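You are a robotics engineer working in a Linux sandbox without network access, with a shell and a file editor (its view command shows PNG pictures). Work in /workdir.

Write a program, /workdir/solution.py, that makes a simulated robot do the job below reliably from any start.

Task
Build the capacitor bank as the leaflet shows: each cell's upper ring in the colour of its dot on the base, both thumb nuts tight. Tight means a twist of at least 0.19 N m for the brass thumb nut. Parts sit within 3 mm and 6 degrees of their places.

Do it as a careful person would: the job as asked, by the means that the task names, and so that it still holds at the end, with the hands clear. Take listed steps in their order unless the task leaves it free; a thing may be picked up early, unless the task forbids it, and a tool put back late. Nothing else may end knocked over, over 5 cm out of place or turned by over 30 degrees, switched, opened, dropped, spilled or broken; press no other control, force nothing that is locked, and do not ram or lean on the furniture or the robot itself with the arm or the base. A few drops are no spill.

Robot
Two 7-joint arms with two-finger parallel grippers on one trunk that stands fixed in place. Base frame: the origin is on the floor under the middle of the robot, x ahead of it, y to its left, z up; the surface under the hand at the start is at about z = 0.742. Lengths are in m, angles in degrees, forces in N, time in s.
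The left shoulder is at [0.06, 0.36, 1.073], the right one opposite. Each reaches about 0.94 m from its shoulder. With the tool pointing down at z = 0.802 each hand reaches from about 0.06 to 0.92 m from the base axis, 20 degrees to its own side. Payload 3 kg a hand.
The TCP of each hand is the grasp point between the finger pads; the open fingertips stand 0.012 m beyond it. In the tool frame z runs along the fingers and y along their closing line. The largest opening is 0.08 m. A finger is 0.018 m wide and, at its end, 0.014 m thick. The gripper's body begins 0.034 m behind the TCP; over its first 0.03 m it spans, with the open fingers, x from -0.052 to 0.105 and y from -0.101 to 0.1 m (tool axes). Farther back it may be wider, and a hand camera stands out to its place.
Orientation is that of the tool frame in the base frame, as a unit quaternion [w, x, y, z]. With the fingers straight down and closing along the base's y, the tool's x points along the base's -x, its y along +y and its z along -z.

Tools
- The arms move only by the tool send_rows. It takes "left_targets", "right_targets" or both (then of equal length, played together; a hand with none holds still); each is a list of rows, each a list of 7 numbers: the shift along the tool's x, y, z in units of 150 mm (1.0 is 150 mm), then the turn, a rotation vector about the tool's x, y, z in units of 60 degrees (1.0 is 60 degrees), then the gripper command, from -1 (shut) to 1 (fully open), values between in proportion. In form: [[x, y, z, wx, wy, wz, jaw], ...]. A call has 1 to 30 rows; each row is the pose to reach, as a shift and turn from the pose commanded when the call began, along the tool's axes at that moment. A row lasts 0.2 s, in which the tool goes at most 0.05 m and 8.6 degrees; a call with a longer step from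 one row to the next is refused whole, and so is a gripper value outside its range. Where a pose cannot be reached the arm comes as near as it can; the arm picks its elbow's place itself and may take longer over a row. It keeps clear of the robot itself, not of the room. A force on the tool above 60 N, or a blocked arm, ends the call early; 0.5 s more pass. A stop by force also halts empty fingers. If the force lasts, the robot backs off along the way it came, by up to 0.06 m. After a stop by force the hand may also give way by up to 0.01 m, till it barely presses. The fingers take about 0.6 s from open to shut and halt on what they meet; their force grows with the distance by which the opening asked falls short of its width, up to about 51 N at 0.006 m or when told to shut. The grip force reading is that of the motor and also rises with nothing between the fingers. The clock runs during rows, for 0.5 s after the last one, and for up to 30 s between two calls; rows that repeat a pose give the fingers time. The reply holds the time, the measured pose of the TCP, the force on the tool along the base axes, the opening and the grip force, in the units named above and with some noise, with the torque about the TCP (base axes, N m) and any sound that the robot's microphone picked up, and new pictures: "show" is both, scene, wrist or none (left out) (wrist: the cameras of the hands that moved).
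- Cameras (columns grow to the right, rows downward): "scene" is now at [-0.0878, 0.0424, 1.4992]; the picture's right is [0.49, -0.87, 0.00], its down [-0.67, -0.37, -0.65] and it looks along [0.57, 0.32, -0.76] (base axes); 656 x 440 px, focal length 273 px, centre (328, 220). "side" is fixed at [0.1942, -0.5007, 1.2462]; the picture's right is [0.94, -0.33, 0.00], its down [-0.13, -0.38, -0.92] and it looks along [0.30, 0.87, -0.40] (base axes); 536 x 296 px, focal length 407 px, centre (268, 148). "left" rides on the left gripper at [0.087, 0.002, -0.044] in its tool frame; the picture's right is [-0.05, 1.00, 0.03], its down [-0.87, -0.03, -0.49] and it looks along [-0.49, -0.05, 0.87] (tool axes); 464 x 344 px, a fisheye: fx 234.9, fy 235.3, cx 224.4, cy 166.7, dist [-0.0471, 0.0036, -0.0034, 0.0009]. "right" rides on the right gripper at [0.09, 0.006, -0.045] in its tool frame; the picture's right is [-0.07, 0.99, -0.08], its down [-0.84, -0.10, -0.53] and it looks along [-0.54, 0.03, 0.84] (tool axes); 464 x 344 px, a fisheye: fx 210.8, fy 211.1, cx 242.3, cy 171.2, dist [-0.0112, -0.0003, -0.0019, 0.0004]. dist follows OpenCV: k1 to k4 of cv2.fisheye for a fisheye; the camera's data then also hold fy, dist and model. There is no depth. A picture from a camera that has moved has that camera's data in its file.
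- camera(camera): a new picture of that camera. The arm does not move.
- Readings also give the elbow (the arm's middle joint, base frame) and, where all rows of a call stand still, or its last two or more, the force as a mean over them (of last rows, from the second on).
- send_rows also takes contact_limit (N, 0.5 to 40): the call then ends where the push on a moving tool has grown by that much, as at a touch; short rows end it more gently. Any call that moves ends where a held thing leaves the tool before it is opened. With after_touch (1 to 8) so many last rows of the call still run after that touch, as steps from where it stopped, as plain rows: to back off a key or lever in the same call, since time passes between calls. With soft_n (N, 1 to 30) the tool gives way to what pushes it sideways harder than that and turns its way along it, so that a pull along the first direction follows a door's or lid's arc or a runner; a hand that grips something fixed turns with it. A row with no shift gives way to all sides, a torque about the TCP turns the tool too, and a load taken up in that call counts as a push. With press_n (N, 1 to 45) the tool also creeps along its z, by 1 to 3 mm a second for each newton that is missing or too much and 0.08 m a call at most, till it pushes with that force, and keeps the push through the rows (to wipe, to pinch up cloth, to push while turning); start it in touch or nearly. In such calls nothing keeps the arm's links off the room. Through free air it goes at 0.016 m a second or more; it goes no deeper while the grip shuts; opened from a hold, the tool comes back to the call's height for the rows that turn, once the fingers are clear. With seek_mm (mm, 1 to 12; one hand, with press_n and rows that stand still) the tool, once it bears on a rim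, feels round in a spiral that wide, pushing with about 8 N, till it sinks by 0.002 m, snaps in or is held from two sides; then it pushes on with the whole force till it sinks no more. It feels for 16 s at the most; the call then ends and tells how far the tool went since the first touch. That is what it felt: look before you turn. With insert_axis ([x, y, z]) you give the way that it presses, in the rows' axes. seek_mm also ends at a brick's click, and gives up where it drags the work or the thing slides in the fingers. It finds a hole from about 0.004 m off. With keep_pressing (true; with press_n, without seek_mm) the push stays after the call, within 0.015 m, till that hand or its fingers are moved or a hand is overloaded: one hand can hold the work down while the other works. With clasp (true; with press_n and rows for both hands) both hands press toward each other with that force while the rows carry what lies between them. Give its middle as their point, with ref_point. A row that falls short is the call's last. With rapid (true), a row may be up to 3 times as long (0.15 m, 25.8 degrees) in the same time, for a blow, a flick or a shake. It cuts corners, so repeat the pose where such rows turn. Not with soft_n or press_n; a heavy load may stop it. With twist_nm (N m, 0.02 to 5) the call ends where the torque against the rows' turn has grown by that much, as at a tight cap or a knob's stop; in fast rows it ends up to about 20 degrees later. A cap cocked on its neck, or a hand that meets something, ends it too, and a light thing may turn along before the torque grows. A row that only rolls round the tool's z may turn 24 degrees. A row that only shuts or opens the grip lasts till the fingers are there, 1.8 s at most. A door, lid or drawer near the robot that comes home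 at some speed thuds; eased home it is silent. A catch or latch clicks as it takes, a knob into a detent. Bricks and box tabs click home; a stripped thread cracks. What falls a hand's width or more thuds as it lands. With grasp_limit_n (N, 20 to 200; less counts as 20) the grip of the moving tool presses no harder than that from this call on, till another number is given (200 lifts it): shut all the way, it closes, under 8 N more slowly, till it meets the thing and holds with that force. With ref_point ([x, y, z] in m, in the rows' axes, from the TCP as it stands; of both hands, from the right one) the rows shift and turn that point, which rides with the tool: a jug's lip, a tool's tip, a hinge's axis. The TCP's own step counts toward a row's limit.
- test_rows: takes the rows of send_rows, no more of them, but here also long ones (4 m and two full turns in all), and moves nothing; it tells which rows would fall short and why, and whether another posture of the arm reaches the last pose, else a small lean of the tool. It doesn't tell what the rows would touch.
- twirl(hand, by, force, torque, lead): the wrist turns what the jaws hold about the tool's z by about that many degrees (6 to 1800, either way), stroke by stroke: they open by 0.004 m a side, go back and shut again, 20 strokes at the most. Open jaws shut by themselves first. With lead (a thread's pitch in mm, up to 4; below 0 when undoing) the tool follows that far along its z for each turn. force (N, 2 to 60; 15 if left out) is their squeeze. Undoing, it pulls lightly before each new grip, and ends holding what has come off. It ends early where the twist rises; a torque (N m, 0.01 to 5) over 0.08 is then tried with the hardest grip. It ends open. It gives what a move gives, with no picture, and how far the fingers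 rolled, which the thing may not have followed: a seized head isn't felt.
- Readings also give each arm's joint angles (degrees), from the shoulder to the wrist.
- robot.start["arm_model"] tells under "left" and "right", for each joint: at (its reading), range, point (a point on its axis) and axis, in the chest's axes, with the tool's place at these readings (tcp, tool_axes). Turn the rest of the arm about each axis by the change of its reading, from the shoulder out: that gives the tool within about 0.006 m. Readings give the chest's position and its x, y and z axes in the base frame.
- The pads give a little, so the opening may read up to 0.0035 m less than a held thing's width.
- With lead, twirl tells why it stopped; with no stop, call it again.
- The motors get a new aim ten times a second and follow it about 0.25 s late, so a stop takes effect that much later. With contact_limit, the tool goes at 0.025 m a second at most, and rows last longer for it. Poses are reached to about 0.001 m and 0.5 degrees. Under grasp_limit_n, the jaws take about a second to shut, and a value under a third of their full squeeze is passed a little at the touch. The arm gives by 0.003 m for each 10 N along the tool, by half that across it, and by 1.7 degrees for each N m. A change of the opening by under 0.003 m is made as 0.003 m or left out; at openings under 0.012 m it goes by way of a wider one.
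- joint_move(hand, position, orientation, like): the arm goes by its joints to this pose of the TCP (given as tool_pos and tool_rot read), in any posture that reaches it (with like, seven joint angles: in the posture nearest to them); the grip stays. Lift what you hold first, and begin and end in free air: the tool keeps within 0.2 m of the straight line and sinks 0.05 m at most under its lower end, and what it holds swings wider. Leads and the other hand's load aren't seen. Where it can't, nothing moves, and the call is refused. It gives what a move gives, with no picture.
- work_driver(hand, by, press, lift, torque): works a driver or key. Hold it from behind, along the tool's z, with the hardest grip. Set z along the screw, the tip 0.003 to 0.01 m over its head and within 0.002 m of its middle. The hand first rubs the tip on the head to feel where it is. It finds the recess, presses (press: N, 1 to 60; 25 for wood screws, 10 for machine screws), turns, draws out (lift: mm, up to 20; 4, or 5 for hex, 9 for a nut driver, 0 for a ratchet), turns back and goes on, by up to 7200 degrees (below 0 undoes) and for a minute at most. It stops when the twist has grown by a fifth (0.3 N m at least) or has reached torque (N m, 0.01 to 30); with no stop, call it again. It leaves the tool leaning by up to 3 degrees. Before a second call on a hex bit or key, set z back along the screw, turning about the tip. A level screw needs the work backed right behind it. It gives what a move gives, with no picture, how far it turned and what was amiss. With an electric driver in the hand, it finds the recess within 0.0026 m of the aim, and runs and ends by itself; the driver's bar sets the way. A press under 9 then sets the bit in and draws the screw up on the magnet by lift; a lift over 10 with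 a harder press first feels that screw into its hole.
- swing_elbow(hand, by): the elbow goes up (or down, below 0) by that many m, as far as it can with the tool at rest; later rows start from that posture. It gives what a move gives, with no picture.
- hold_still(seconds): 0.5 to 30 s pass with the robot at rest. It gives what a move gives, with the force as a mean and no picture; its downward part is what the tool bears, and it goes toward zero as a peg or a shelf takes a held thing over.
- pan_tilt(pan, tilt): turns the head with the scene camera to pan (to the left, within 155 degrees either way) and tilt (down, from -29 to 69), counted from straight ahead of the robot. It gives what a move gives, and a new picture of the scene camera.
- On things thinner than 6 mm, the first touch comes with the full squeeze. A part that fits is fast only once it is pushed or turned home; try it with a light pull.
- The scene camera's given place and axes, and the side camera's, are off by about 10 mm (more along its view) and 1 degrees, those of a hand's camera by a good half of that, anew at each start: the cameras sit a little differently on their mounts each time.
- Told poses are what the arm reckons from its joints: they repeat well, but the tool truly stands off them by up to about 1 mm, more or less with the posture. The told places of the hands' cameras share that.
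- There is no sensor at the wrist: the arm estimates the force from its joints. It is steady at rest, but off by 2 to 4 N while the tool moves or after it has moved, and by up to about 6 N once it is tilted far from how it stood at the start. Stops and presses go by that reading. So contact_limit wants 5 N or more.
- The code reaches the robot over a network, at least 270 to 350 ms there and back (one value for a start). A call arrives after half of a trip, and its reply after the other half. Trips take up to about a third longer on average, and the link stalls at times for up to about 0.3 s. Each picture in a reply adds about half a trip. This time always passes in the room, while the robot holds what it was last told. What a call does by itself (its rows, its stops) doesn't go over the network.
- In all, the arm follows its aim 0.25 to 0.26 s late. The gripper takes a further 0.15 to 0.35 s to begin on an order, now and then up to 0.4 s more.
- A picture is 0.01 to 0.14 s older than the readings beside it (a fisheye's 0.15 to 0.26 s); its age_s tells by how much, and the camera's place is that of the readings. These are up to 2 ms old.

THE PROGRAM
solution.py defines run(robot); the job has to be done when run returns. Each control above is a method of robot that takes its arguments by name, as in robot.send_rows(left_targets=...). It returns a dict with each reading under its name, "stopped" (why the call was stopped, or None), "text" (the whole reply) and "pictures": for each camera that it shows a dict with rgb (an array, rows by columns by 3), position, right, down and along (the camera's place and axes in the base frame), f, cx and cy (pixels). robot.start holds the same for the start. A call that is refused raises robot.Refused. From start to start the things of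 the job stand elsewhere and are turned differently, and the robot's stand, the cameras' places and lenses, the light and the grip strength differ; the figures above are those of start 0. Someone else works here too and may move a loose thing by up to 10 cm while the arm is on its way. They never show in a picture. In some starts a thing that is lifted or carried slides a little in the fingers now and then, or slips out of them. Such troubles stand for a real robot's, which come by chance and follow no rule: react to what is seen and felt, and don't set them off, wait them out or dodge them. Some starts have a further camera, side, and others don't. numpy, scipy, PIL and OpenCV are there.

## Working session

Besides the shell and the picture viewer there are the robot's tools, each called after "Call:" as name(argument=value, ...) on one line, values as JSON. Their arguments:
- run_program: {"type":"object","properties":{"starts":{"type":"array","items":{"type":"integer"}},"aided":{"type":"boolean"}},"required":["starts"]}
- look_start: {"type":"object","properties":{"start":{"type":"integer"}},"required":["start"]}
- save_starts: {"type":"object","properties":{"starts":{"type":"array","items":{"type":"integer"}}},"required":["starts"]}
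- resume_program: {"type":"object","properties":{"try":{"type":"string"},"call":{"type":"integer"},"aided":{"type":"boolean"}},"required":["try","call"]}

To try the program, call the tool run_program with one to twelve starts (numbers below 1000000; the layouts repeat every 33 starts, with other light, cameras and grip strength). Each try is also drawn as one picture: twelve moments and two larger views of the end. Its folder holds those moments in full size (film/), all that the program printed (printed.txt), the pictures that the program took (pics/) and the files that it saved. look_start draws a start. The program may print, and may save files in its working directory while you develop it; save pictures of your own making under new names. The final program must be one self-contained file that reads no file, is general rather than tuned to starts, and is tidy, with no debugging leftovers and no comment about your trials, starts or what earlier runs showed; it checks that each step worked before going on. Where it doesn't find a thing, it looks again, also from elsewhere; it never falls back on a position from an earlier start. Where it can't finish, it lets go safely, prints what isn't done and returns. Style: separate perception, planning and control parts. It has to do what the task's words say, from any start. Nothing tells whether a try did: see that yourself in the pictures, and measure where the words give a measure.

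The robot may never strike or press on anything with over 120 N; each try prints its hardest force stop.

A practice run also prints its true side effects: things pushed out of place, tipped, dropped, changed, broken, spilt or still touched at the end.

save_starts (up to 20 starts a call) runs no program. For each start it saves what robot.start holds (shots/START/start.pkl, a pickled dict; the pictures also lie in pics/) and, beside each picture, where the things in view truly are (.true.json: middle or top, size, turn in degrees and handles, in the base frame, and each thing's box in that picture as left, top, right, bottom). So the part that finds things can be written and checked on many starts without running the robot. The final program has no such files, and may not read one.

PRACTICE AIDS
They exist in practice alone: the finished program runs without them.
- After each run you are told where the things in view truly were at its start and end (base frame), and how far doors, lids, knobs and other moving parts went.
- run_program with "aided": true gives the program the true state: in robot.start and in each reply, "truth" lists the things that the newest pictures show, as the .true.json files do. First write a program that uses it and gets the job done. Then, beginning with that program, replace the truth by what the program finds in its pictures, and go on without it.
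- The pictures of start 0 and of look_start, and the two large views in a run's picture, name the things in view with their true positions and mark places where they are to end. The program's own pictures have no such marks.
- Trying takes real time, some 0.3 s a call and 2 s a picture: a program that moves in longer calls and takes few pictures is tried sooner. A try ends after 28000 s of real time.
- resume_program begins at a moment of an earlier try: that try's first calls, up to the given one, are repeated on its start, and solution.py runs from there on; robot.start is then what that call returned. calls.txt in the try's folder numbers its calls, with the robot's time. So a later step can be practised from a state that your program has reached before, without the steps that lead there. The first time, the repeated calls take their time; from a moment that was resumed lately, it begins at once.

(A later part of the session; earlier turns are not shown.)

```bash
cd /workdir && ls && wc -l src/*.py && ls runs | tail -20
```

```text
dev
pics
runs
shots
solution.py
src
start0
v
    96 src/a_head.py
   290 src/b_shapes.py
   143 src/c_view.py
    99 src/d_fit.py
   105 src/d_gcal.py
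   454 src/e_find.py
    62 src/f_aleaflet.py
   114 src/f_kin.py
   464 src/g_plan.py
   101 src/h_arm.py
   156 src/i_move.py
   396 src/j_job.py
  2480 total
023_start64
023_start65
023_start72
023_start77
023_start94
024_start105
024_start71
024_start73
024_start74
024_start75
024_start76
024_start78
024_start79
024_start80
024_start81
024_start85
024_start93
025_start73
025_start76
025_start93
```

```bash
cd /workdir && cat src/j_job.py
```

```text
# ======================================================================================
# The job: handling parts
# ======================================================================================

PUSH = {"link": 6, "frame": 10, "bar": 10, "cell": 10, "red post": 7, "black post": 7, "nut": 6}
ASIDE = np.array([(0, 0), (0, 0), (1.3, 0), (-1.3, 0), (0, 1.2), (0, -1.2), (2.6, 0), (-2.6, 0)]) * MM


class Fitter:
    """Takes parts, builds them in and sets them down, and checks each of these moves."""

    def __init__(self, mover):
        self.mover, self.planner, self.scene = mover, mover.planner, mover.scene

    def close_in(self, plan, views):
        """Finds the part that is to be taken, and moves the planned grip along with it."""
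        part, seen = plan.part, self.scene.see_resting(plan.part, views)
        if seen is None:
            raise Trouble(f"the {part.kind} is not where it was")
        tool, part.frame = seen @ inverse(part.frame) @ plan.take, seen
        if not is_near(tool, plan.take, 8 * MM):
            raise Trouble(f"the {part.kind} has moved a little")
        plan.take = tool

    def approach(self, plan, opening, near):
        """Brings the fingers to so near their place on the part."""
        self.mover.go_over(plan.arm, shifted(plan.take, near))
        plan.arm.set_fingers(opening)
        from_afar = plan.arm.look()
        self.close_in(plan, [from_afar])
        self.mover.descend(plan.arm, shifted(plan.take, near))
        self.close_in(plan, [from_afar, plan.arm.look()])

    def slide(self, plan):
        arm, way = plan.arm, (plan.leave - plan.take)[:3, 3]
        self.approach(plan, 2 * MM, 0.03 * Z)
        arm.feel(shifted(plan.take, 4 * MM * Z), shifted(plan.take, -2.5 * MM * Z), stride=[5 * MM, MM], limit=12)
        trace("note", "bear", (arm.tool - plan.take)[:3, 3] * 1e3, arm.force, bool(arm.stopped))
        arm.line(shifted(arm.asked, way), stride=2 * MM)
        trace("note", "slid", way * 1e3, arm.force)
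        plan.part.frame = shifted(plan.part.frame, way)
        self.mover.ascend(arm)

    def take(self, plan):
        arm, part, near = plan.arm, plan.part, 0.03 * way_out(plan.take)
        gap = finger_gaps(self.scene.solids(part), plan.take[None], plan.grip.width)[0]
        self.approach(plan, plan.grip.width + max(gap, GAPS[-1]), near)
        arm.feel(shifted(plan.take, 0.9 * near), plan.take, stride=5 * MM, limit=8)
        if not arm.is_at(plan.take, 3 * MM):
            raise Trouble(f"the fingers did not get round the {part.kind}")
        arm.set_fingers(0)
        trace("note", "grip", arm.opening * 1e3, plan.grip.width * 1e3, gap * 1e3)
        if not -5 * MM < arm.opening - plan.grip.width < 10 * MM:
            arm.set_fingers(plan.grip.width + max(gap, GAPS[-1]))
            raise Trouble(f"the fingers did not close on the {part.kind}")
        square = shifted(inverse(plan.grip.tool), (inverse(arm.tool) @ plan.take)[:3, 3] * [1, 0, 1])
        axes = square[:3, 2], (inverse(plan.take) @ part.frame)[:3, 2]
        arm.load, arm.slack = part, angle_between(*axes)
        arm.held = pose(rotation=turn(unit(np.cross(*axes)), 0.7 * arm.slack)) @ square
        self.mover.ascend(arm)
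        self.check_load(arm)

    def check_load(self, arm):
        """Looks how the part lies in the fingers. Returns that view."""
        view = arm.look()
        held = None if arm.dropped() else self.scene.see_held(arm.load, arm.held, arm.slack, view)
        if held is None:
            raise Trouble(f"the {arm.load.kind} has slipped")
        arm.held, arm.load.frame = held, arm.tool @ held
        return view

    def sight(self, plan, overhead=True):
        """Looks at the load and the bank. Returns by how much the arm misjudges its pose."""
        view, hidden = self.check_load(plan.arm), overhead and plan.slot.kind == "bar"
        if not (hidden or self.scene.see_bank([view])) and self.scene.should_show_bank(view):
            raise Trouble("the bank is not where it was")
        return view.drift

    def aim(self, plan, drift):
        """The tool pose that puts the load into its slot."""
        tool = inverse(drift) @ plan.slot.aim(self.scene) @ plan.spin @ inverse(plan.arm.held)
        if not (plan.holds_as_planned() or self.planner.allows(plan, tool)):
            raise Trouble(f"the {plan.part.kind} has slid too far in the fingers")
        return tool

    def bring_over_slot(self, plan):
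        """Brings the load to just over its slot."""
        arm, slot, scene = plan.arm, plan.slot, self.scene
        plan.spin = inverse(slot.pose(scene)) @ plan.leave @ inverse(plan.grip.tool)
        self.mover.go_over(arm, shifted(plan.leave, -0.1 * scene.base[:3, 1] * (slot.kind == "bar")))  # a bar would hide the bank
        drift = self.sight(plan, overhead=False)
        if slot.kind == "bar":
            self.mover.go_over(arm, plan.leave)
        self.mover.descend(arm, shifted(self.aim(plan, drift), (slot.ledges[0] * scene.unit + (14 if slot.kind == "cell" else 6) * MM) * Z))

    def sink(self, plan, tool, goal):
        """Lowers the load toward a height over its slot, till it touches. Returns the height at which it is seen."""
        arm, slot, height = plan.arm, plan.slot, (plan.arm.asked - tool)[2, 3]
        heights = min(goal + 0.02, height), min(goal, height)
        arm.feel(*[shifted(arm.asked, (to - height) * Z) for to in heights], stride=[5 * MM, 1.5 * MM], limit=PUSH[slot.kind])
        across, above, askew = slot.miss(self.scene, self.sight(plan) @ arm.load.frame)
        trace("note", "sink", (arm.tool - tool)[:3, 3] * 1e3, bool(arm.stopped), "miss", np.array([across * 1e3, above * 1e3, askew]))
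        return above if across < 6 * MM else np.inf

    def lower(self, plan, tool):
        """Lowers the load into its slot, feeling for the way in where it catches. Tells whether it got home."""
        arm, ledges = plan.arm, np.array(plan.slot.ledges) * self.scene.unit
        arm.feel(shifted(tool, (arm.asked - tool)[2, 3] * Z), shifted(tool, (ledges[0] + 2.5 * MM) * Z))
        if plan.slot.kind in BEAMS:  # caught at one end, a beam would swivel in the fingers rather than stop the arm
            return self.sink(plan, tool, ledges[0] - 9 * MM) < ledges[0] - 3 * MM and -2.5 * MM < self.sink(plan, tool, -4 * MM) < 5 * MM
        above = self.sink(plan, tool, -MM)
        for _ in ledges:
            if 0.55 * ledges[-1] < above < ledges[0] + 3 * MM:
                self.scene.move_base(shifted(self.scene.base, arm.seek()))  # once the load is in, the loose base goes along
                above = self.sink(plan, tool, -MM)
        return above < ledges[-1] - 0.8 * MM

    def insert(self, plan):
        """Puts the load into its slot, and tries again a little aside if it does not go in."""
        arm, slot = plan.arm, plan.slot
        line_of_sight = turn(Z, heading(plan.leave[:3, :3] @ arm.eye.mount[:3, 3]))[:, :2]
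        for aside in ASIDE if slot.kind in BEAMS else ASIDE[:4]:
            tool = shifted(self.aim(plan, self.sight(plan)), line_of_sight @ aside)
            if self.lower(plan, tool):
                return
            arm.feel(shifted(arm.asked, max((tool - arm.asked)[2, 3] + slot.ledges[0] * self.scene.unit + 6 * MM, 4 * MM) * Z), limit=20)
        raise Trouble(f"the {slot.name} does not go in")

    def draw_base(self, plan, way):
        """Draws the base along by the part that sits in it and is still held."""
        for _ in range(4):  # the force counts only at rest: a stretched arm that moves reads pushes that are not there
            start = plan.arm.tool
            plan.arm.line(shifted(plan.arm.asked, way / 4), stride=1.5 * MM)
            self.scene.move_base(shifted(self.scene.base, (plan.arm.tool - start)[:3, 3]))
            self.sight(plan)
            if plan.arm.stopped or length(plan.arm.force) > 25:
                return

    def let_go(self, plan):
        arm = plan.arm
        gap = finger_gaps(self.scene.solids(plan.part), arm.tool[None], plan.grip.width)[0]
        arm.set_fingers(max(plan.grip.width, arm.opening) + np.clip(gap, GAPS[-1], GAPS[1]))
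        plan.part.frame, arm.load = arm.tool @ arm.held, None

    def build_in(self, plan):
        self.bring_over_slot(plan)
        self.insert(plan)
        if (plan.slot.kind, plan.slot.x) == ("link", 0) and length(self.planner.base_shift()) > 0.02:
            self.draw_base(plan, self.planner.base_shift())
        self.let_go(plan)
        self.mover.ascend(plan.arm)

    def set_down(self, plan):
        arm, part = plan.arm, plan.part
        self.mover.go_over(arm, plan.leave)
        tool = plan.leave @ inverse(plan.grip.tool) @ inverse(arm.held)
        self.mover.descend(arm, shifted(tool, 0.025 * Z))
        arm.feel(shifted(tool, 5 * MM * Z), shifted(tool, -3 * MM * Z), stride=[5 * MM, 1.5 * MM], limit=6)
        if arm.dropped() or (arm.tool - tool)[2, 3] > (8 + 4 * plan.tries) * MM:
            raise Trouble(f"the {part.kind} did not get down to its spot")
        self.let_go(plan)
        part.frame = settled(part.kind, self.scene.shapes[part.kind], part.frame, self.scene.bench)
        self.mover.ascend(arm)


# ======================================================================================
# The job: tightening the nuts
# ======================================================================================

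TIGHT = 0.19
TWIST_DOUBT = 0.25  # N m by which a few of the arm's readings may be off


class Tightener:
    """Turns the thumb nuts stroke by stroke, as fingers do."""

    def __init__(self, mover):
        self.mover, self.scene = mover, mover.scene

    def reach(self, slot, stroke):
        """Brings the open fingers round the nut on its rod."""
        scene, arm = self.scene, stroke.arm
        self.mover.go_over(arm, scene.base @ stroke.middle)
        arm.set_fingers(stroke.width + GAPS[2])
        for height in (0.025, 0):
            view = arm.look()
            scene.see_bank([view])
            if scene.see_nut(slot.part, slot.seat(scene), view) is None:
                raise Trouble(f"the {slot.name} is not where it was")
            self.mover.descend(arm, shifted(scene.base @ stroke.middle, height * Z))

    @staticmethod
    def roll(stroke, angles, opening=None):
        """Returns the twist that the arm reads at the end."""
        if not stroke.arm.roll(angles, opening):
            raise Trouble(f"the hand was stopped at the nut: {stroke.arm.stopped}")
        return stroke.arm.twist

    def roll_back(self, stroke, opening):
        """Opens, rolls back to the start of the stroke and sets the fingers."""
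        back = heading((inverse(self.scene.base @ stroke.middle) @ stroke.arm.asked)[:3, 0]) + stroke.sweep / 2
        angles = np.r_[np.linspace(0, -back, 2 + int(abs(back) / 21)), -back]
        self.roll(stroke, [*angles, -back], [stroke.width + GAPS[2]] * len(angles) + [opening])
        if abs(stroke.arm.opening - max(opening, stroke.width)) > 4 * MM:
            raise Trouble("the fingers did not close on the nut")

    def run_down(self, slot, stroke):
        """Spins the nut with a light grip to just short of the bar."""
        nut = slot.part
        while (nut.frame - slot.seat(self.scene))[2, 3] > 1.3 * MM:
            self.roll_back(stroke, stroke.width - 4 * MM)
            self.roll(stroke, np.linspace(0, stroke.sweep, 7)[1:])
            nut.frame = shifted(nut.frame, -stroke.sweep / 360 * THREAD_PITCH * MM * Z)

    def idle_twist(self, stroke):
        """What the arm reads while it rolls with open fingers."""
        self.roll_back(stroke, stroke.width + GAPS[2])
        return np.mean([self.roll(stroke, [stroke.sweep / 10]) for _ in range(10)])

    def nip_up(self, stroke):
        """Turns on with the whole grip, in steps that shrink as the twist grows. Tells whether the nut got tight.

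        That takes a few high readings, many lower ones (the fingers slip), or that the nut drags the whole bank round.
        """
        scene, arm, idle = self.scene, stroke.arm, self.idle_twist(stroke)
        before, twists, step, left = scene.base, [0.0] * 40, 3, 0
        for _ in range(160):
            if left < step:
                self.roll_back(stroke, 0)
                left = stroke.sweep
            twists, left = twists[1:] + [self.roll(stroke, [step]) - idle], left - step
            if step < 20:
                scene.see_bank([arm.look()])
            trace("note", "nip", float(step), f"{twists[-1]:.2f} {idle:.2f}", -heading((inverse(before) @ scene.base)[:3, 0]))
            dragged = heading((inverse(scene.base) @ before)[:3, 0])
            if np.mean(twists[-3:]) > TIGHT + TWIST_DOUBT or np.mean(twists) > TIGHT or dragged > 3:
                return True
            step = min(1.5 * step, np.interp(np.mean(twists[-3:]), [0.07, 0.18, 0.33], [20, 7, 3]))
        return False

    def turn(self, slot, stroke, fully):
        """Runs a nut down, and nips it up if fully. Tells whether it is tight."""
        try:
            self.reach(slot, stroke)
            self.run_down(slot, stroke)
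            return fully and self.nip_up(stroke)
        finally:
            stroke.arm.set_fingers(stroke.width + GAPS[2])
            self.mover.ascend(stroke.arm)


# ======================================================================================
# The job: the leaflet's steps
# ======================================================================================

class Job:
    def __init__(self, robot):
        head = robot.start["pictures"]["scene"]
        looked_at = head["position"] + head["along"] * (ROUGH_BASE_TOP - head["position"][2]) / head["along"][2]
        self.arms, self.steps = [Arm(robot, "left"), Arm(robot, "right")], leaflet_steps()
        self.scene = Scene(pose(looked_at, turn(Z, -90)), 1.0)
        self.planner = Planner(self.scene, self.arms)
        self.mover = Mover(self.planner)
        self.lookout, self.fitter, self.tightener = Lookout(self.mover), Fitter(self.mover), Tightener(self.mover)
        self.plan = None  # the transfer that was last begun
        self.tight = set()

    def do(self):
        self.lookout.survey()
        for step in self.steps:
            self.complete(step)
        one, other = self.steps[-1]
        self.tighten(other, fully=False)  # one tight nut alone would lever the bar up
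        for slot in (one, other):
            if self.tighten(slot, fully=True):
                self.tight.add(slot)

    def complete(self, step):
        """Fills the slots of a step, whatever troubles come up on the way, as long as there is a plan."""
        self.planner.failures, at_a_loss = [], 0
        for _ in range(12 + 3 * len(step)):
            slots = [slot for slot in step if slot.part is None]
            if not slots:
                return
            self.lookout.search(slots)
            trace("state", self)
            try:
                self.advance(slots, may_slide=at_a_loss > 0)
                at_a_loss = 0
            except Trouble as trouble:
                at_a_loss = 0 if self.plan else at_a_loss + 1
                if at_a_loss == 3:
                    raise
                print(f"trouble: {trouble}")
                self.recover(slots)
        raise Trouble("there were too many troubles")

    def next_transfer(self, slots, may_slide):
        """Before the first cell goes in, parts are taken out from where the cells would wall them in."""
        if len(slots) == COUNTS["cell"]:
            for part in self.scene.parts:
                plan = not part.built_in and part.kind != "cell" and self.planner.clearing(part)
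                if plan:
                    return plan
        return self.planner.choose(slots, may_slide)

    def advance(self, slots, may_slide=False):
        """Brings one part into one of the slots, or nearer to it."""
        if self.plan and self.plan.arm.load:
            self.plan = self.planner.onward(self.plan, slots if self.plan.tries < 2 else [])
        else:
            self.plan = None
            self.plan = self.next_transfer(slots, may_slide)
            print(f"{self.plan.arm.side} hand: {self.plan.part.kind} to {self.plan.slot.name if self.plan.slot else 'a free spot'}")
            trace("plan", self.plan)
            if not self.plan.grip:
                self.fitter.slide(self.plan)
                self.lookout.review(self.plan.part.frame[:3, 3])
                return
            self.fitter.take(self.plan)
            if not self.plan.holds_as_planned():
                self.plan = self.planner.onward(self.plan, slots if self.plan.slot else [])
        trace("plan", self.plan)
        if self.plan.slot:
            self.fitter.build_in(self.plan)
            self.lookout.inspect(self.plan.slot, self.plan.part)
        else:
            self.fitter.set_down(self.plan)
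            if self.plan.tries:
                self.lookout.review((self.scene.base + self.plan.leave)[:3, 3] / 2)

    def recover(self, slots):
        """Gets the hand clear, looks anew at where the trouble was, and accepts parts that have come to sit right."""
        plan, scene = self.plan, self.scene
        scene.hints = [Part(slot.kind, slot.pose(scene)) for slot in slots]
        try:
            if plan:
                self.planner.failures.append(plan.leave if plan.arm.load else plan.take)
                plan.tries, point = plan.tries + 1, plan.arm.tool[:3, 3]
                self.mover.ascend(plan.arm)
                if plan.arm.load and not plan.arm.dropped():
                    return  # looking round has to wait till the hand is empty
                if plan.arm.load:
                    scene.parts.remove(plan.part)
                    plan.arm.load = None
                self.lookout.review(point)
            else:
                for part in scene.loose(slots[0].kind):
                    self.lookout.review(part.frame[:3, 3])
            for slot in slots:
                for part in scene.loose(slot.kind):
                    if slot.part is None and slot.fits(scene, part, 2):
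                        self.lookout.inspect(slot, part)
        except Trouble as trouble:
            print(f"trouble: {trouble}")

    def tighten(self, slot, fully):
        """Turns a nut down, and tight if fully. Tells whether it is tight."""
        self.planner.failures = []
        for _ in range(4):
            stroke = self.planner.stroke(slot)
            trace("state", self)
            print(f"{stroke.arm.side} hand: turning the {slot.name}")
            try:
                return self.tightener.turn(slot, stroke, fully)
            except Trouble as trouble:
                print(f"trouble: {trouble}")
                self.planner.failures.append(self.scene.base @ stroke.middle)
                self.lookout.review(self.scene.base[:3, 3])
        return False

    def wind_down(self):
        """Sets down what is still held, takes both hands clear, and tells what is not done."""
        for _ in range(4):
            try:
                if self.plan and self.plan.arm.load and not self.plan.arm.dropped():
                    self.planner.failures.append(self.plan.leave)
                    self.mover.ascend(self.plan.arm)
                    self.advance([])
                for arm in self.arms:
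                    self.mover.park(arm)
            except Trouble as trouble:
                print(f"trouble: {trouble}")
        undone = [slot.name for step in self.steps for slot in step if slot.part is None]
        undone += [f"tightening the {slot.name}" for slot in self.steps[-1] if slot not in self.tight]
        print(f"not done: {', '.join(undone)}" if undone else "the bank is built")


def run(robot):
    job = Job(robot)
    try:
        job.do()
    except Trouble as trouble:
        print(f"giving up: {trouble}")
    finally:
        job.wind_down()
```

```bash
cd /workdir && cat src/a_head.py src/h_arm.py src/i_move.py src/f_aleaflet.py
```

```text
"""Builds the capacitor bank of the leaflet with a two-armed robot.

Parts of this file: geometry and the kit's shapes, perception (hand cameras), planning (reach,
clearance, grasps), control (one arm's moves) and the job (the leaflet's steps, each one checked).
Lengths are in m and angles in degrees, except for joint vectors, which are in radians.
"""
import itertools
from dataclasses import dataclass, field, replace
from functools import cached_property, lru_cache
from operator import itemgetter

import cv2
import numpy as np
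from scipy import fft, ndimage
from scipy.optimize import least_squares
from scipy.spatial.transform import Rotation

# ======================================================================================
# Geometry
# ======================================================================================

MM = 0.001
X, Y, Z = np.eye(3)
TOOL_DOWN = np.diag([-1.0, 1.0, -1.0])
inverse = np.linalg.inv
length = np.linalg.norm
first = itemgetter(0)


class Trouble(Exception):
    """A step did not work out."""


def unit(v):
    return v / (length(v, axis=-1, keepdims=True) + 1e-12)


def turn(axis, degrees):
    return Rotation.from_rotvec(np.radians(degrees)[..., None] * np.asarray(axis, float)).as_matrix()


def pose(position=(0, 0, 0), rotation=np.eye(3)):
    """A pose as a 4 x 4 matrix, or a stack of them."""
    result = np.zeros(np.broadcast_shapes(np.shape(position)[:-1], np.shape(rotation)[:-2]) + (4, 4))
    result[..., :3, :3], result[..., :3, 3], result[..., 3, 3] = rotation, position, 1
    return result


def shifted(frame, offset):
    return pose(offset) @ frame


def carry(frame, points):
    """Points given in a frame (or in each of a stack of frames), in that frame's parent."""
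    points = np.asarray(points, float)
    if frame.ndim == 2:
        return points @ frame[:3, :3].T + frame[:3, 3]
    return points @ frame[:, :3, :3].transpose(0, 2, 1) + frame[:, None, :3, 3]


def heading(v):
    return np.degrees(np.arctan2(v[1], v[0]))


def angle_between(a, b):
    return np.degrees(np.arccos(np.clip(np.sum(unit(a) * unit(b), axis=-1), -1, 1)))


def rotation_vector(rotation):
    return Rotation.from_matrix(rotation).as_rotvec(degrees=True)


def blend(a, b, share):
    """The pose that lies a share of the straight way from a to b."""
    swing = turn(rotation_vector(b[:3, :3] @ a[:3, :3].T), share)
    return pose(a[:3, 3] + share * (b[:3, 3] - a[:3, 3]), swing @ a[:3, :3])


def apart(a, b):
    """How far two poses differ, up to a hand's width from their origins."""
    return length(carry(a, 0.05 * np.eye(3)) - carry(b, 0.05 * np.eye(3)), axis=1).max()


def is_near(a, b, within):
    return apart(a, b) < within


def tool_rotation(yaw, pitch=0.0, roll=0.0):
    """Fingers down, the camera facing along yaw; pitch swings the fingers that way too."""
    return turn(Z, yaw) @ turn(Y, -pitch) @ turn(X, roll) @ TOOL_DOWN


def lattice(*axes):
    return np.stack(np.meshgrid(*axes, indexing="ij"), axis=-1)


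# ======================================================================================
# Control
# ======================================================================================

class Arm:
    """One arm with its gripper and its camera."""

    def __init__(self, robot, side):
        self.robot, self.side = robot, side
        self.note(robot.start)
        self.kinematics = Kinematics(robot.start["arm_model"][side], np.array(robot.start["chest position"]))
        self.eye = Eye(robot.start["pictures"][side], self.tool)
        self.asked, self.asked_opening, self.parked = self.tool, MAX_OPENING, False
        self.load, self.held, self.slack = None, None, 0.0  # the part in the fingers, its pose there, how askew it was taken

    def note(self, reply):
        def reading(name):
            return np.array(reply[f"{self.side}_{name}"], float)

        self.tool = pose(reading("tool_pos"), Rotation.from_quat(np.roll(reading("tool_rot"), -1)).as_matrix())
        self.joints, self.force, self.twist = np.radians(reading("joint angles")), reading("force"), reading("moment")[2]
        self.opening, self.stopped = float(reading("grip_width")), reply.get("stopped")
        return reply

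    def call(self, control, **arguments):
        try:
            return self.note(getattr(self.robot, control)(**arguments))
        except self.robot.Refused as refusal:
            raise Trouble(f"{control} was refused: {refusal}") from refusal

    def follow(self, poses, opening=None, **options):
        """Runs through tool poses, one a row, with one opening or one for each. Tells whether it got to the end."""
        openings = np.minimum(self.asked_opening if opening is None else opening, np.full(len(poses), MAX_OPENING))
        self.asked_opening = openings[-1]
        for start in range(0, len(poses), 30):
            path = np.array([self.asked, *poses[start:start + 30]])
            steps, jaws = inverse(self.asked) @ path[1:], 2 * openings[start:start + 30] / MAX_OPENING - 1
            rows = np.c_[steps[:, :3, 3] / 0.15, rotation_vector(steps[:, :3, :3]) / 60, jaws]
            self.call("send_rows", **{f"{self.side}_targets": rows.tolist()}, **options)
            if self.stopped:
                passed = [blend(a, b, share) for a, b in zip(path, path[1:]) for share in np.linspace(0, 1, 40)]
                self.assume(min(passed, key=lambda frame: apart(frame, self.tool)), "row's line" in self.stopped)
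                return False
            self.assume(path[-1], self.is_at(path[-1], (1.6 + 0.15 * length(self.force)) * MM))
        return True

    def assume(self, asked, holds):
        """Rows count from the pose last asked for, unless the robot has given that up for the measured one."""
        self.asked = asked if holds else self.tool

    def line(self, *corners, stride=0.035, opening=None, **options):
        """Goes straight from corner to corner, by one stride a row at most."""
        poses, start = [], self.asked
        for corner, most in zip(corners, np.broadcast_to(stride, len(corners))):
            step = inverse(start) @ corner
            count = 1 + int(max(length(step[:3, 3]) / most, length(rotation_vector(step[:3, :3])) / 6))
            poses, start = poses + [blend(start, corner, (k + 1) / count) for k in range(count)], corner
        return self.follow(poses + poses[-1:], opening, **options)

    def feel(self, *corners, stride=0.01, limit=10):
        """Goes slowly and stops at a touch. Tells whether it got to the end untouched."""
        return self.line(*corners, stride=stride, contact_limit=limit)

    def roll(self, angles, opening=None):
        """Rolls the tool about its own axis to each of these angles in turn, counted from where it stands."""
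        return self.follow(self.asked @ pose(rotation=turn(Z, angles)), opening)

    def seek(self):
        """Bears down on the load and feels round in a spiral till it sinks. Returns how far the tool went."""
        start = self.tool
        self.follow([self.asked] * 3, press_n=8, seek_mm=4, insert_axis=(-self.asked[2, :3]).tolist())
        self.asked = self.tool
        return (self.tool - start)[:3, 3]

    def swing(self, tool, joints):
        """Goes to a tool pose by the joints. Tells whether it got there."""
        try:
            self.call("joint_move", hand=self.side, position=tool[:3, 3].tolist(), like=np.degrees(joints).tolist(),
                      orientation=np.roll(Rotation.from_matrix(tool[:3, :3]).as_quat(), 1).tolist())
            self.assume(tool, self.is_at(tool, 2 * MM))
        except Trouble:
            path = np.linspace(self.joints, joints, 3 + int(np.degrees(abs(joints - self.joints).max()) / 5))
            self.line(*self.kinematics.forward(path[1:-1])[0], tool)
        return not self.stopped and self.is_at(tool, 0.01)

    def dropped(self):
        """Whether the fingers have shut on nothing."""
        return self.opening < 3 * MM

    def is_at(self, tool, within):
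        return is_near(self.tool, tool, within)

    def set_fingers(self, opening):
        self.follow([self.asked] * 3, opening)

    def look(self):
        view = View(self.robot.camera(camera=self.side)["pictures"][self.side], self.eye, self.opening)
        self.tool = view.tool
        return view


class Mover:
    """Moves the arms about without touching anything. One arm works at a time, while the other is parked."""

    def __init__(self, planner):
        self.planner, self.scene, self.arms = planner, planner.scene, planner.arms

    def other(self, arm):
        return self.arms[arm is self.arms[0]]

    def body(self, arm):
        """The hand with its load, as balls in the tool's frame."""
        load = [moved_balls(arm.held, self.scene.shapes[arm.load.kind].balls)] if arm.load else []
        return np.vstack([PALM, finger_balls(arm.opening)] + load)

    def travel(self, arm, stop):
        for tool, joints in self.planner.route(arm, stop, self.body(arm), arm.load):
            arm.parked = False
            if not arm.swing(tool, joints):
                raise Trouble(f"the {arm.side} arm stopped on its way: {arm.stopped}")

    def park(self, arm):
        if not arm.parked:
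            self.travel(arm, self.planner.parking(arm))
            arm.parked = True

    def go(self, arm, stop):
        self.park(self.other(arm))
        self.travel(arm, stop)

    def go_over(self, arm, tool):
        self.go(arm, self.planner.standoff(arm, tool, self.body(arm), arm.load))

    @staticmethod
    def descend(arm, tool):
        """From a standoff across to over a pose, and warily down to it."""
        arm.feel(shifted(tool, (arm.asked - tool)[2, 3] * Z), tool)
        if arm.stopped and not arm.dropped():
            arm.feel(tool, stride=5 * MM)
        if arm.stopped or not arm.is_at(tool, 4 * MM):
            raise Trouble(f"the {arm.side} hand did not get down: {arm.stopped}")

    def ascend(self, arm):
        """Up off a part or with it, and across to a standoff."""
        if arm.parked:
            return
        clear = shifted(arm.asked, 0.025 * (Z if arm.load else way_out(arm.tool)))
        tool, _ = self.planner.standoff(arm, clear, self.body(arm), arm.load, arm.joints)
        arm.line(clear, shifted(clear, (tool - clear)[2, 3] * Z), tool, stride=[0.008, 0.025, 0.025])


# ======================================================================================
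# The job: looking round
# ======================================================================================

ROUGH_BASE_TOP = 0.756
SURVEY_PLACES = ([(-0.05, -0.12), (-0.3, -0.12), (-0.32, 0.05), (-0.3, 0.2), (-0.05, 0.1)],
                 [(0.15, -0.12), (0.36, -0.12), (0.36, 0.04), (0.34, 0.19), (0.15, 0.1)])


class Lookout:
    """Takes the hand cameras to where they see what has to be known."""

    def __init__(self, mover):
        self.mover, self.planner, self.scene, self.arms = mover, mover.planner, mover.scene, mover.arms

    def look_round(self, arm, stops):
        views = []
        for stop in stops:
            try:
                self.mover.go(arm, stop)
            except Trouble as trouble:
                print(f"left out a view: {trouble}")
                continue
            arm.follow([arm.asked] * (1 if arm.asked_opening == MAX_OPENING else 4), MAX_OPENING)
            views.append(arm.look())
        return views

    def find_the_base(self, middle):
        """Looks from high up round a rough guess."""
        left, right = self.arms
        right.parked = right.swing(*self.planner.parking(right))
        for x, y, z, pitch in ((0.03, 0, 0.3, -5), (0.03, 0, 0.3, 15), (-0.03, -0.08, 0.32, 0), (-0.03, 0.06, 0.32, 0), (-0.06, 0, 0.22, 20)):
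            reach = middle + [x, y, z] - left.kinematics.shoulder
            tool = pose(left.kinematics.shoulder + reach * min(1, 0.68 / length(reach)), tool_rotation(heading(reach) / 2, pitch))
            if left.swing(tool, left.kinematics.solve(tool[None])[0][0]) and left.follow([tool]):
                found = find_base(left.look(), middle, 0.4)
                if found:
                    return found
        raise Trouble("the base was not found")

    def calibrate(self, arm, base_known):
        """Returns the base's pose with the kit's scale, and the views that were taken."""
        views = []
        for count in (8, 5, 5):
            views += self.look_round(arm, self.planner.calibration_stops(arm, count))
            found = calibrate(arm.eye, views, self.scene.base, self.scene.scale, base_known)
            if found:
                return found, views
        raise Trouble(f"the {arm.side} camera could not be calibrated")

    def overview(self, arm, places):
        stops = (stop for x, y in places for stop in self.planner.views_of(arm, carry(self.scene.mat, [x, y, 0]), 0.09, 0.28, 1))
        return self.look_round(arm, stops)

    def survey(self):
        """Calibrates each hand's camera on the base's dots, and looks over that hand's half of the bench."""
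        scene, (left, right) = self.scene, self.arms
        scene.begin(*self.find_the_base(scene.base[:3, 3]))
        found, views_of_base = self.calibrate(left, False)
        scene.begin(*found)
        views = self.overview(left, SURVEY_PLACES[0])
        views_of_base += self.calibrate(right, True)[1]
        furnished = False
        for arm, places in itertools.islice(itertools.cycle(zip(self.arms, SURVEY_PLACES)), 1, 5):
            views += self.overview(arm, places)
            furnished, scene.parts = furnished or scene.find_fixtures(views, views_of_base), []
            scene.find_missing(views, scene.area)
            if furnished and not scene.missing():
                break
        scene.add_board()

    def look_into(self, point, reach, height):
        arm = min(self.arms, key=lambda arm: length((point - arm.kinematics.shoulder)[:2]) + 0.15 * arm.parked)
        views = self.look_round(arm, self.planner.views_of(arm, point, reach, height, 4))
        return self.scene.review(views, self.scene.around(point, 1.85 * reach)) if len(views) > 1 else []

    def review(self, point):
        """Looks anew at what lies round a point, from several sides, and then from nearer at what is in doubt."""
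        doubts = self.look_into(np.r_[point[:2], self.scene.bench], 0.12, 0.25)
        if doubts:
            self.look_into(doubts[0], 0.04, 0.11)

    def search(self, slots):
        """Looks over the bench till there is a part for one of these slots."""
        for x, y in itertools.chain(*SURVEY_PLACES * 2):
            if any(self.scene.loose(slot.kind) for slot in slots):
                return
            self.review(carry(self.scene.mat, [x, y, 0]))
        raise Trouble(f"no {slots[0].kind} is to be found")

    def inspect(self, slot, part):
        """Measures from two sides how a part sits, and counts it as built in if it sits right."""
        scene, reach = self.scene, max(SIZES[part.kind][0] * self.scene.unit / 2, 0.06)
        point = np.r_[part.frame[:2, 3], scene.base[2, 3] + 0.04]
        arm = min(self.arms, key=lambda arm: arm.parked)
        views = scene.see_bank(self.look_round(arm, self.planner.views_of(arm, point, reach, 0.13, 2)))
        seen = scene.see_placed(part, slot.pose(scene), views) if views else None
        if seen is None:
            raise Trouble(f"the {slot.name} is not to be seen in its place")
        part.frame = seen
        trace("note", slot.name, np.array(slot.miss(scene, seen)) * [1e3, 1e3, 1], (inverse(slot.pose(scene)) @ seen)[:3, 3] * 1e3)
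        if not slot.fits(scene, part):
            raise Trouble(f"the {slot.name} does not sit right")
        slot.part, part.built_in = part, True


# ======================================================================================
# Planning: the leaflet
# ======================================================================================

@dataclass(eq=False)
class Slot:
    """A part's place in the bank (mm, in the base's frame)."""
    name: str
    kind: str
    x: float
    z: float
    ledges: tuple  # how far over its place the part meets things that it may catch on, from the top down
    guides: dict = field(default_factory=dict)  # the slots whose parts it has to fit, and how closely it follows each
    tilt: float = 0
    play: float = 2.4  # how far over its place the part may be seen to rest
    short: float = 0  # how far short of its place to aim: a sinking arm runs outward a little
    part: Part = None

    def pose(self, scene):
        return scene.base @ pose(np.array([self.x, 0, self.z]) * scene.unit, turn(X, self.tilt))

    def seat(self, scene):
        """Where a nut is once it has been turned down."""
        return shifted(self.pose(scene), -NUT_RUN * scene.unit * Z)

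    def aim(self, scene):
        """Its pose, moved to suit where its guides really are."""
        shift, skew = -self.short * MM * Y, 0.0
        for guide, share in self.guides.items():
            local, lever = inverse(scene.base) @ guide.part.frame, (self.x - guide.x) * scene.unit
            shift += share * np.array([local[0, 3] - guide.x * scene.unit, local[1, 3], 0])
            if guide.kind in PLATES:
                shift += share * lever * local[1, 0] / local[0, 0] * Y
            elif lever:
                skew -= share * np.degrees(local[1, 3] / lever)
        return shifted(self.pose(scene), scene.base[:3, :3] @ shift) @ pose(rotation=turn(Z, skew))

    def miss(self, scene, frame):
        """How far a pose is from the slot: across, in height at its worse end, and in degrees."""
        local = inverse(self.pose(scene)) @ frame
        skew = 90 - abs(90 - angle_between(local[:3, 0], X)) if self.kind in PLATES else 0
        height = frame[2, 3] - self.pose(scene)[2, 3] + length(frame[2, :2] * SIZES[self.kind][:2]) * scene.unit / 2
        return length(local[:2, 3]), height, max(skew, angle_between(local[:3, 2], Z))

    def fits(self, scene, part, leeway=1):
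        return part.kind == self.kind and (np.abs(self.miss(scene, part.frame)) / leeway < [2.7 * MM, self.play * MM, 5]).all()


def leaflet_steps():
    """The leaflet's steps in their order; within a step the order is free."""
    low_links = [Slot(f"lower link {k + 1}", "link", x, 3, (POCKET_HEIGHT,), short=0.45) for k, x in enumerate(POCKETS)]
    frame = Slot("cell frame", "frame", 0, SPACER_HEIGHT + 4.5, (ROD_HEIGHT - SPACER_HEIGHT,))
    cells = [Slot(f"cell {k + 1}", "cell", x, 40, (17, 5), {frame: 0.6}, 180 * (k % 2)) for k, x in enumerate(SEATS)]
    top_links = [Slot(f"upper link {k + 1}", "link", PITCH * (2 * k - 1), 77, (5,), dict.fromkeys(cells[2 * k + 1:2 * k + 3], 0.4))
                 for k in range(2)]
    posts = [Slot(kind, kind, cell.x, 85, (5,), {cell: 0.6}) for kind, cell in (("red post", cells[0]), ("black post", cells[5]))]
    bar = Slot("clamp bar", "bar", 0, 84, (ROD_HEIGHT - 80,), dict.fromkeys(posts, 0.15))
    nuts = [Slot(f"{end} thumb nut", "nut", x, 94.5 + NUT_RUN, (ROD_HEIGHT - 88 - NUT_RUN,), play=4.2)
            for end, x in zip(("left", "right"), RODS)]
    return [low_links, [frame], cells, top_links, posts, [bar], nuts]
```

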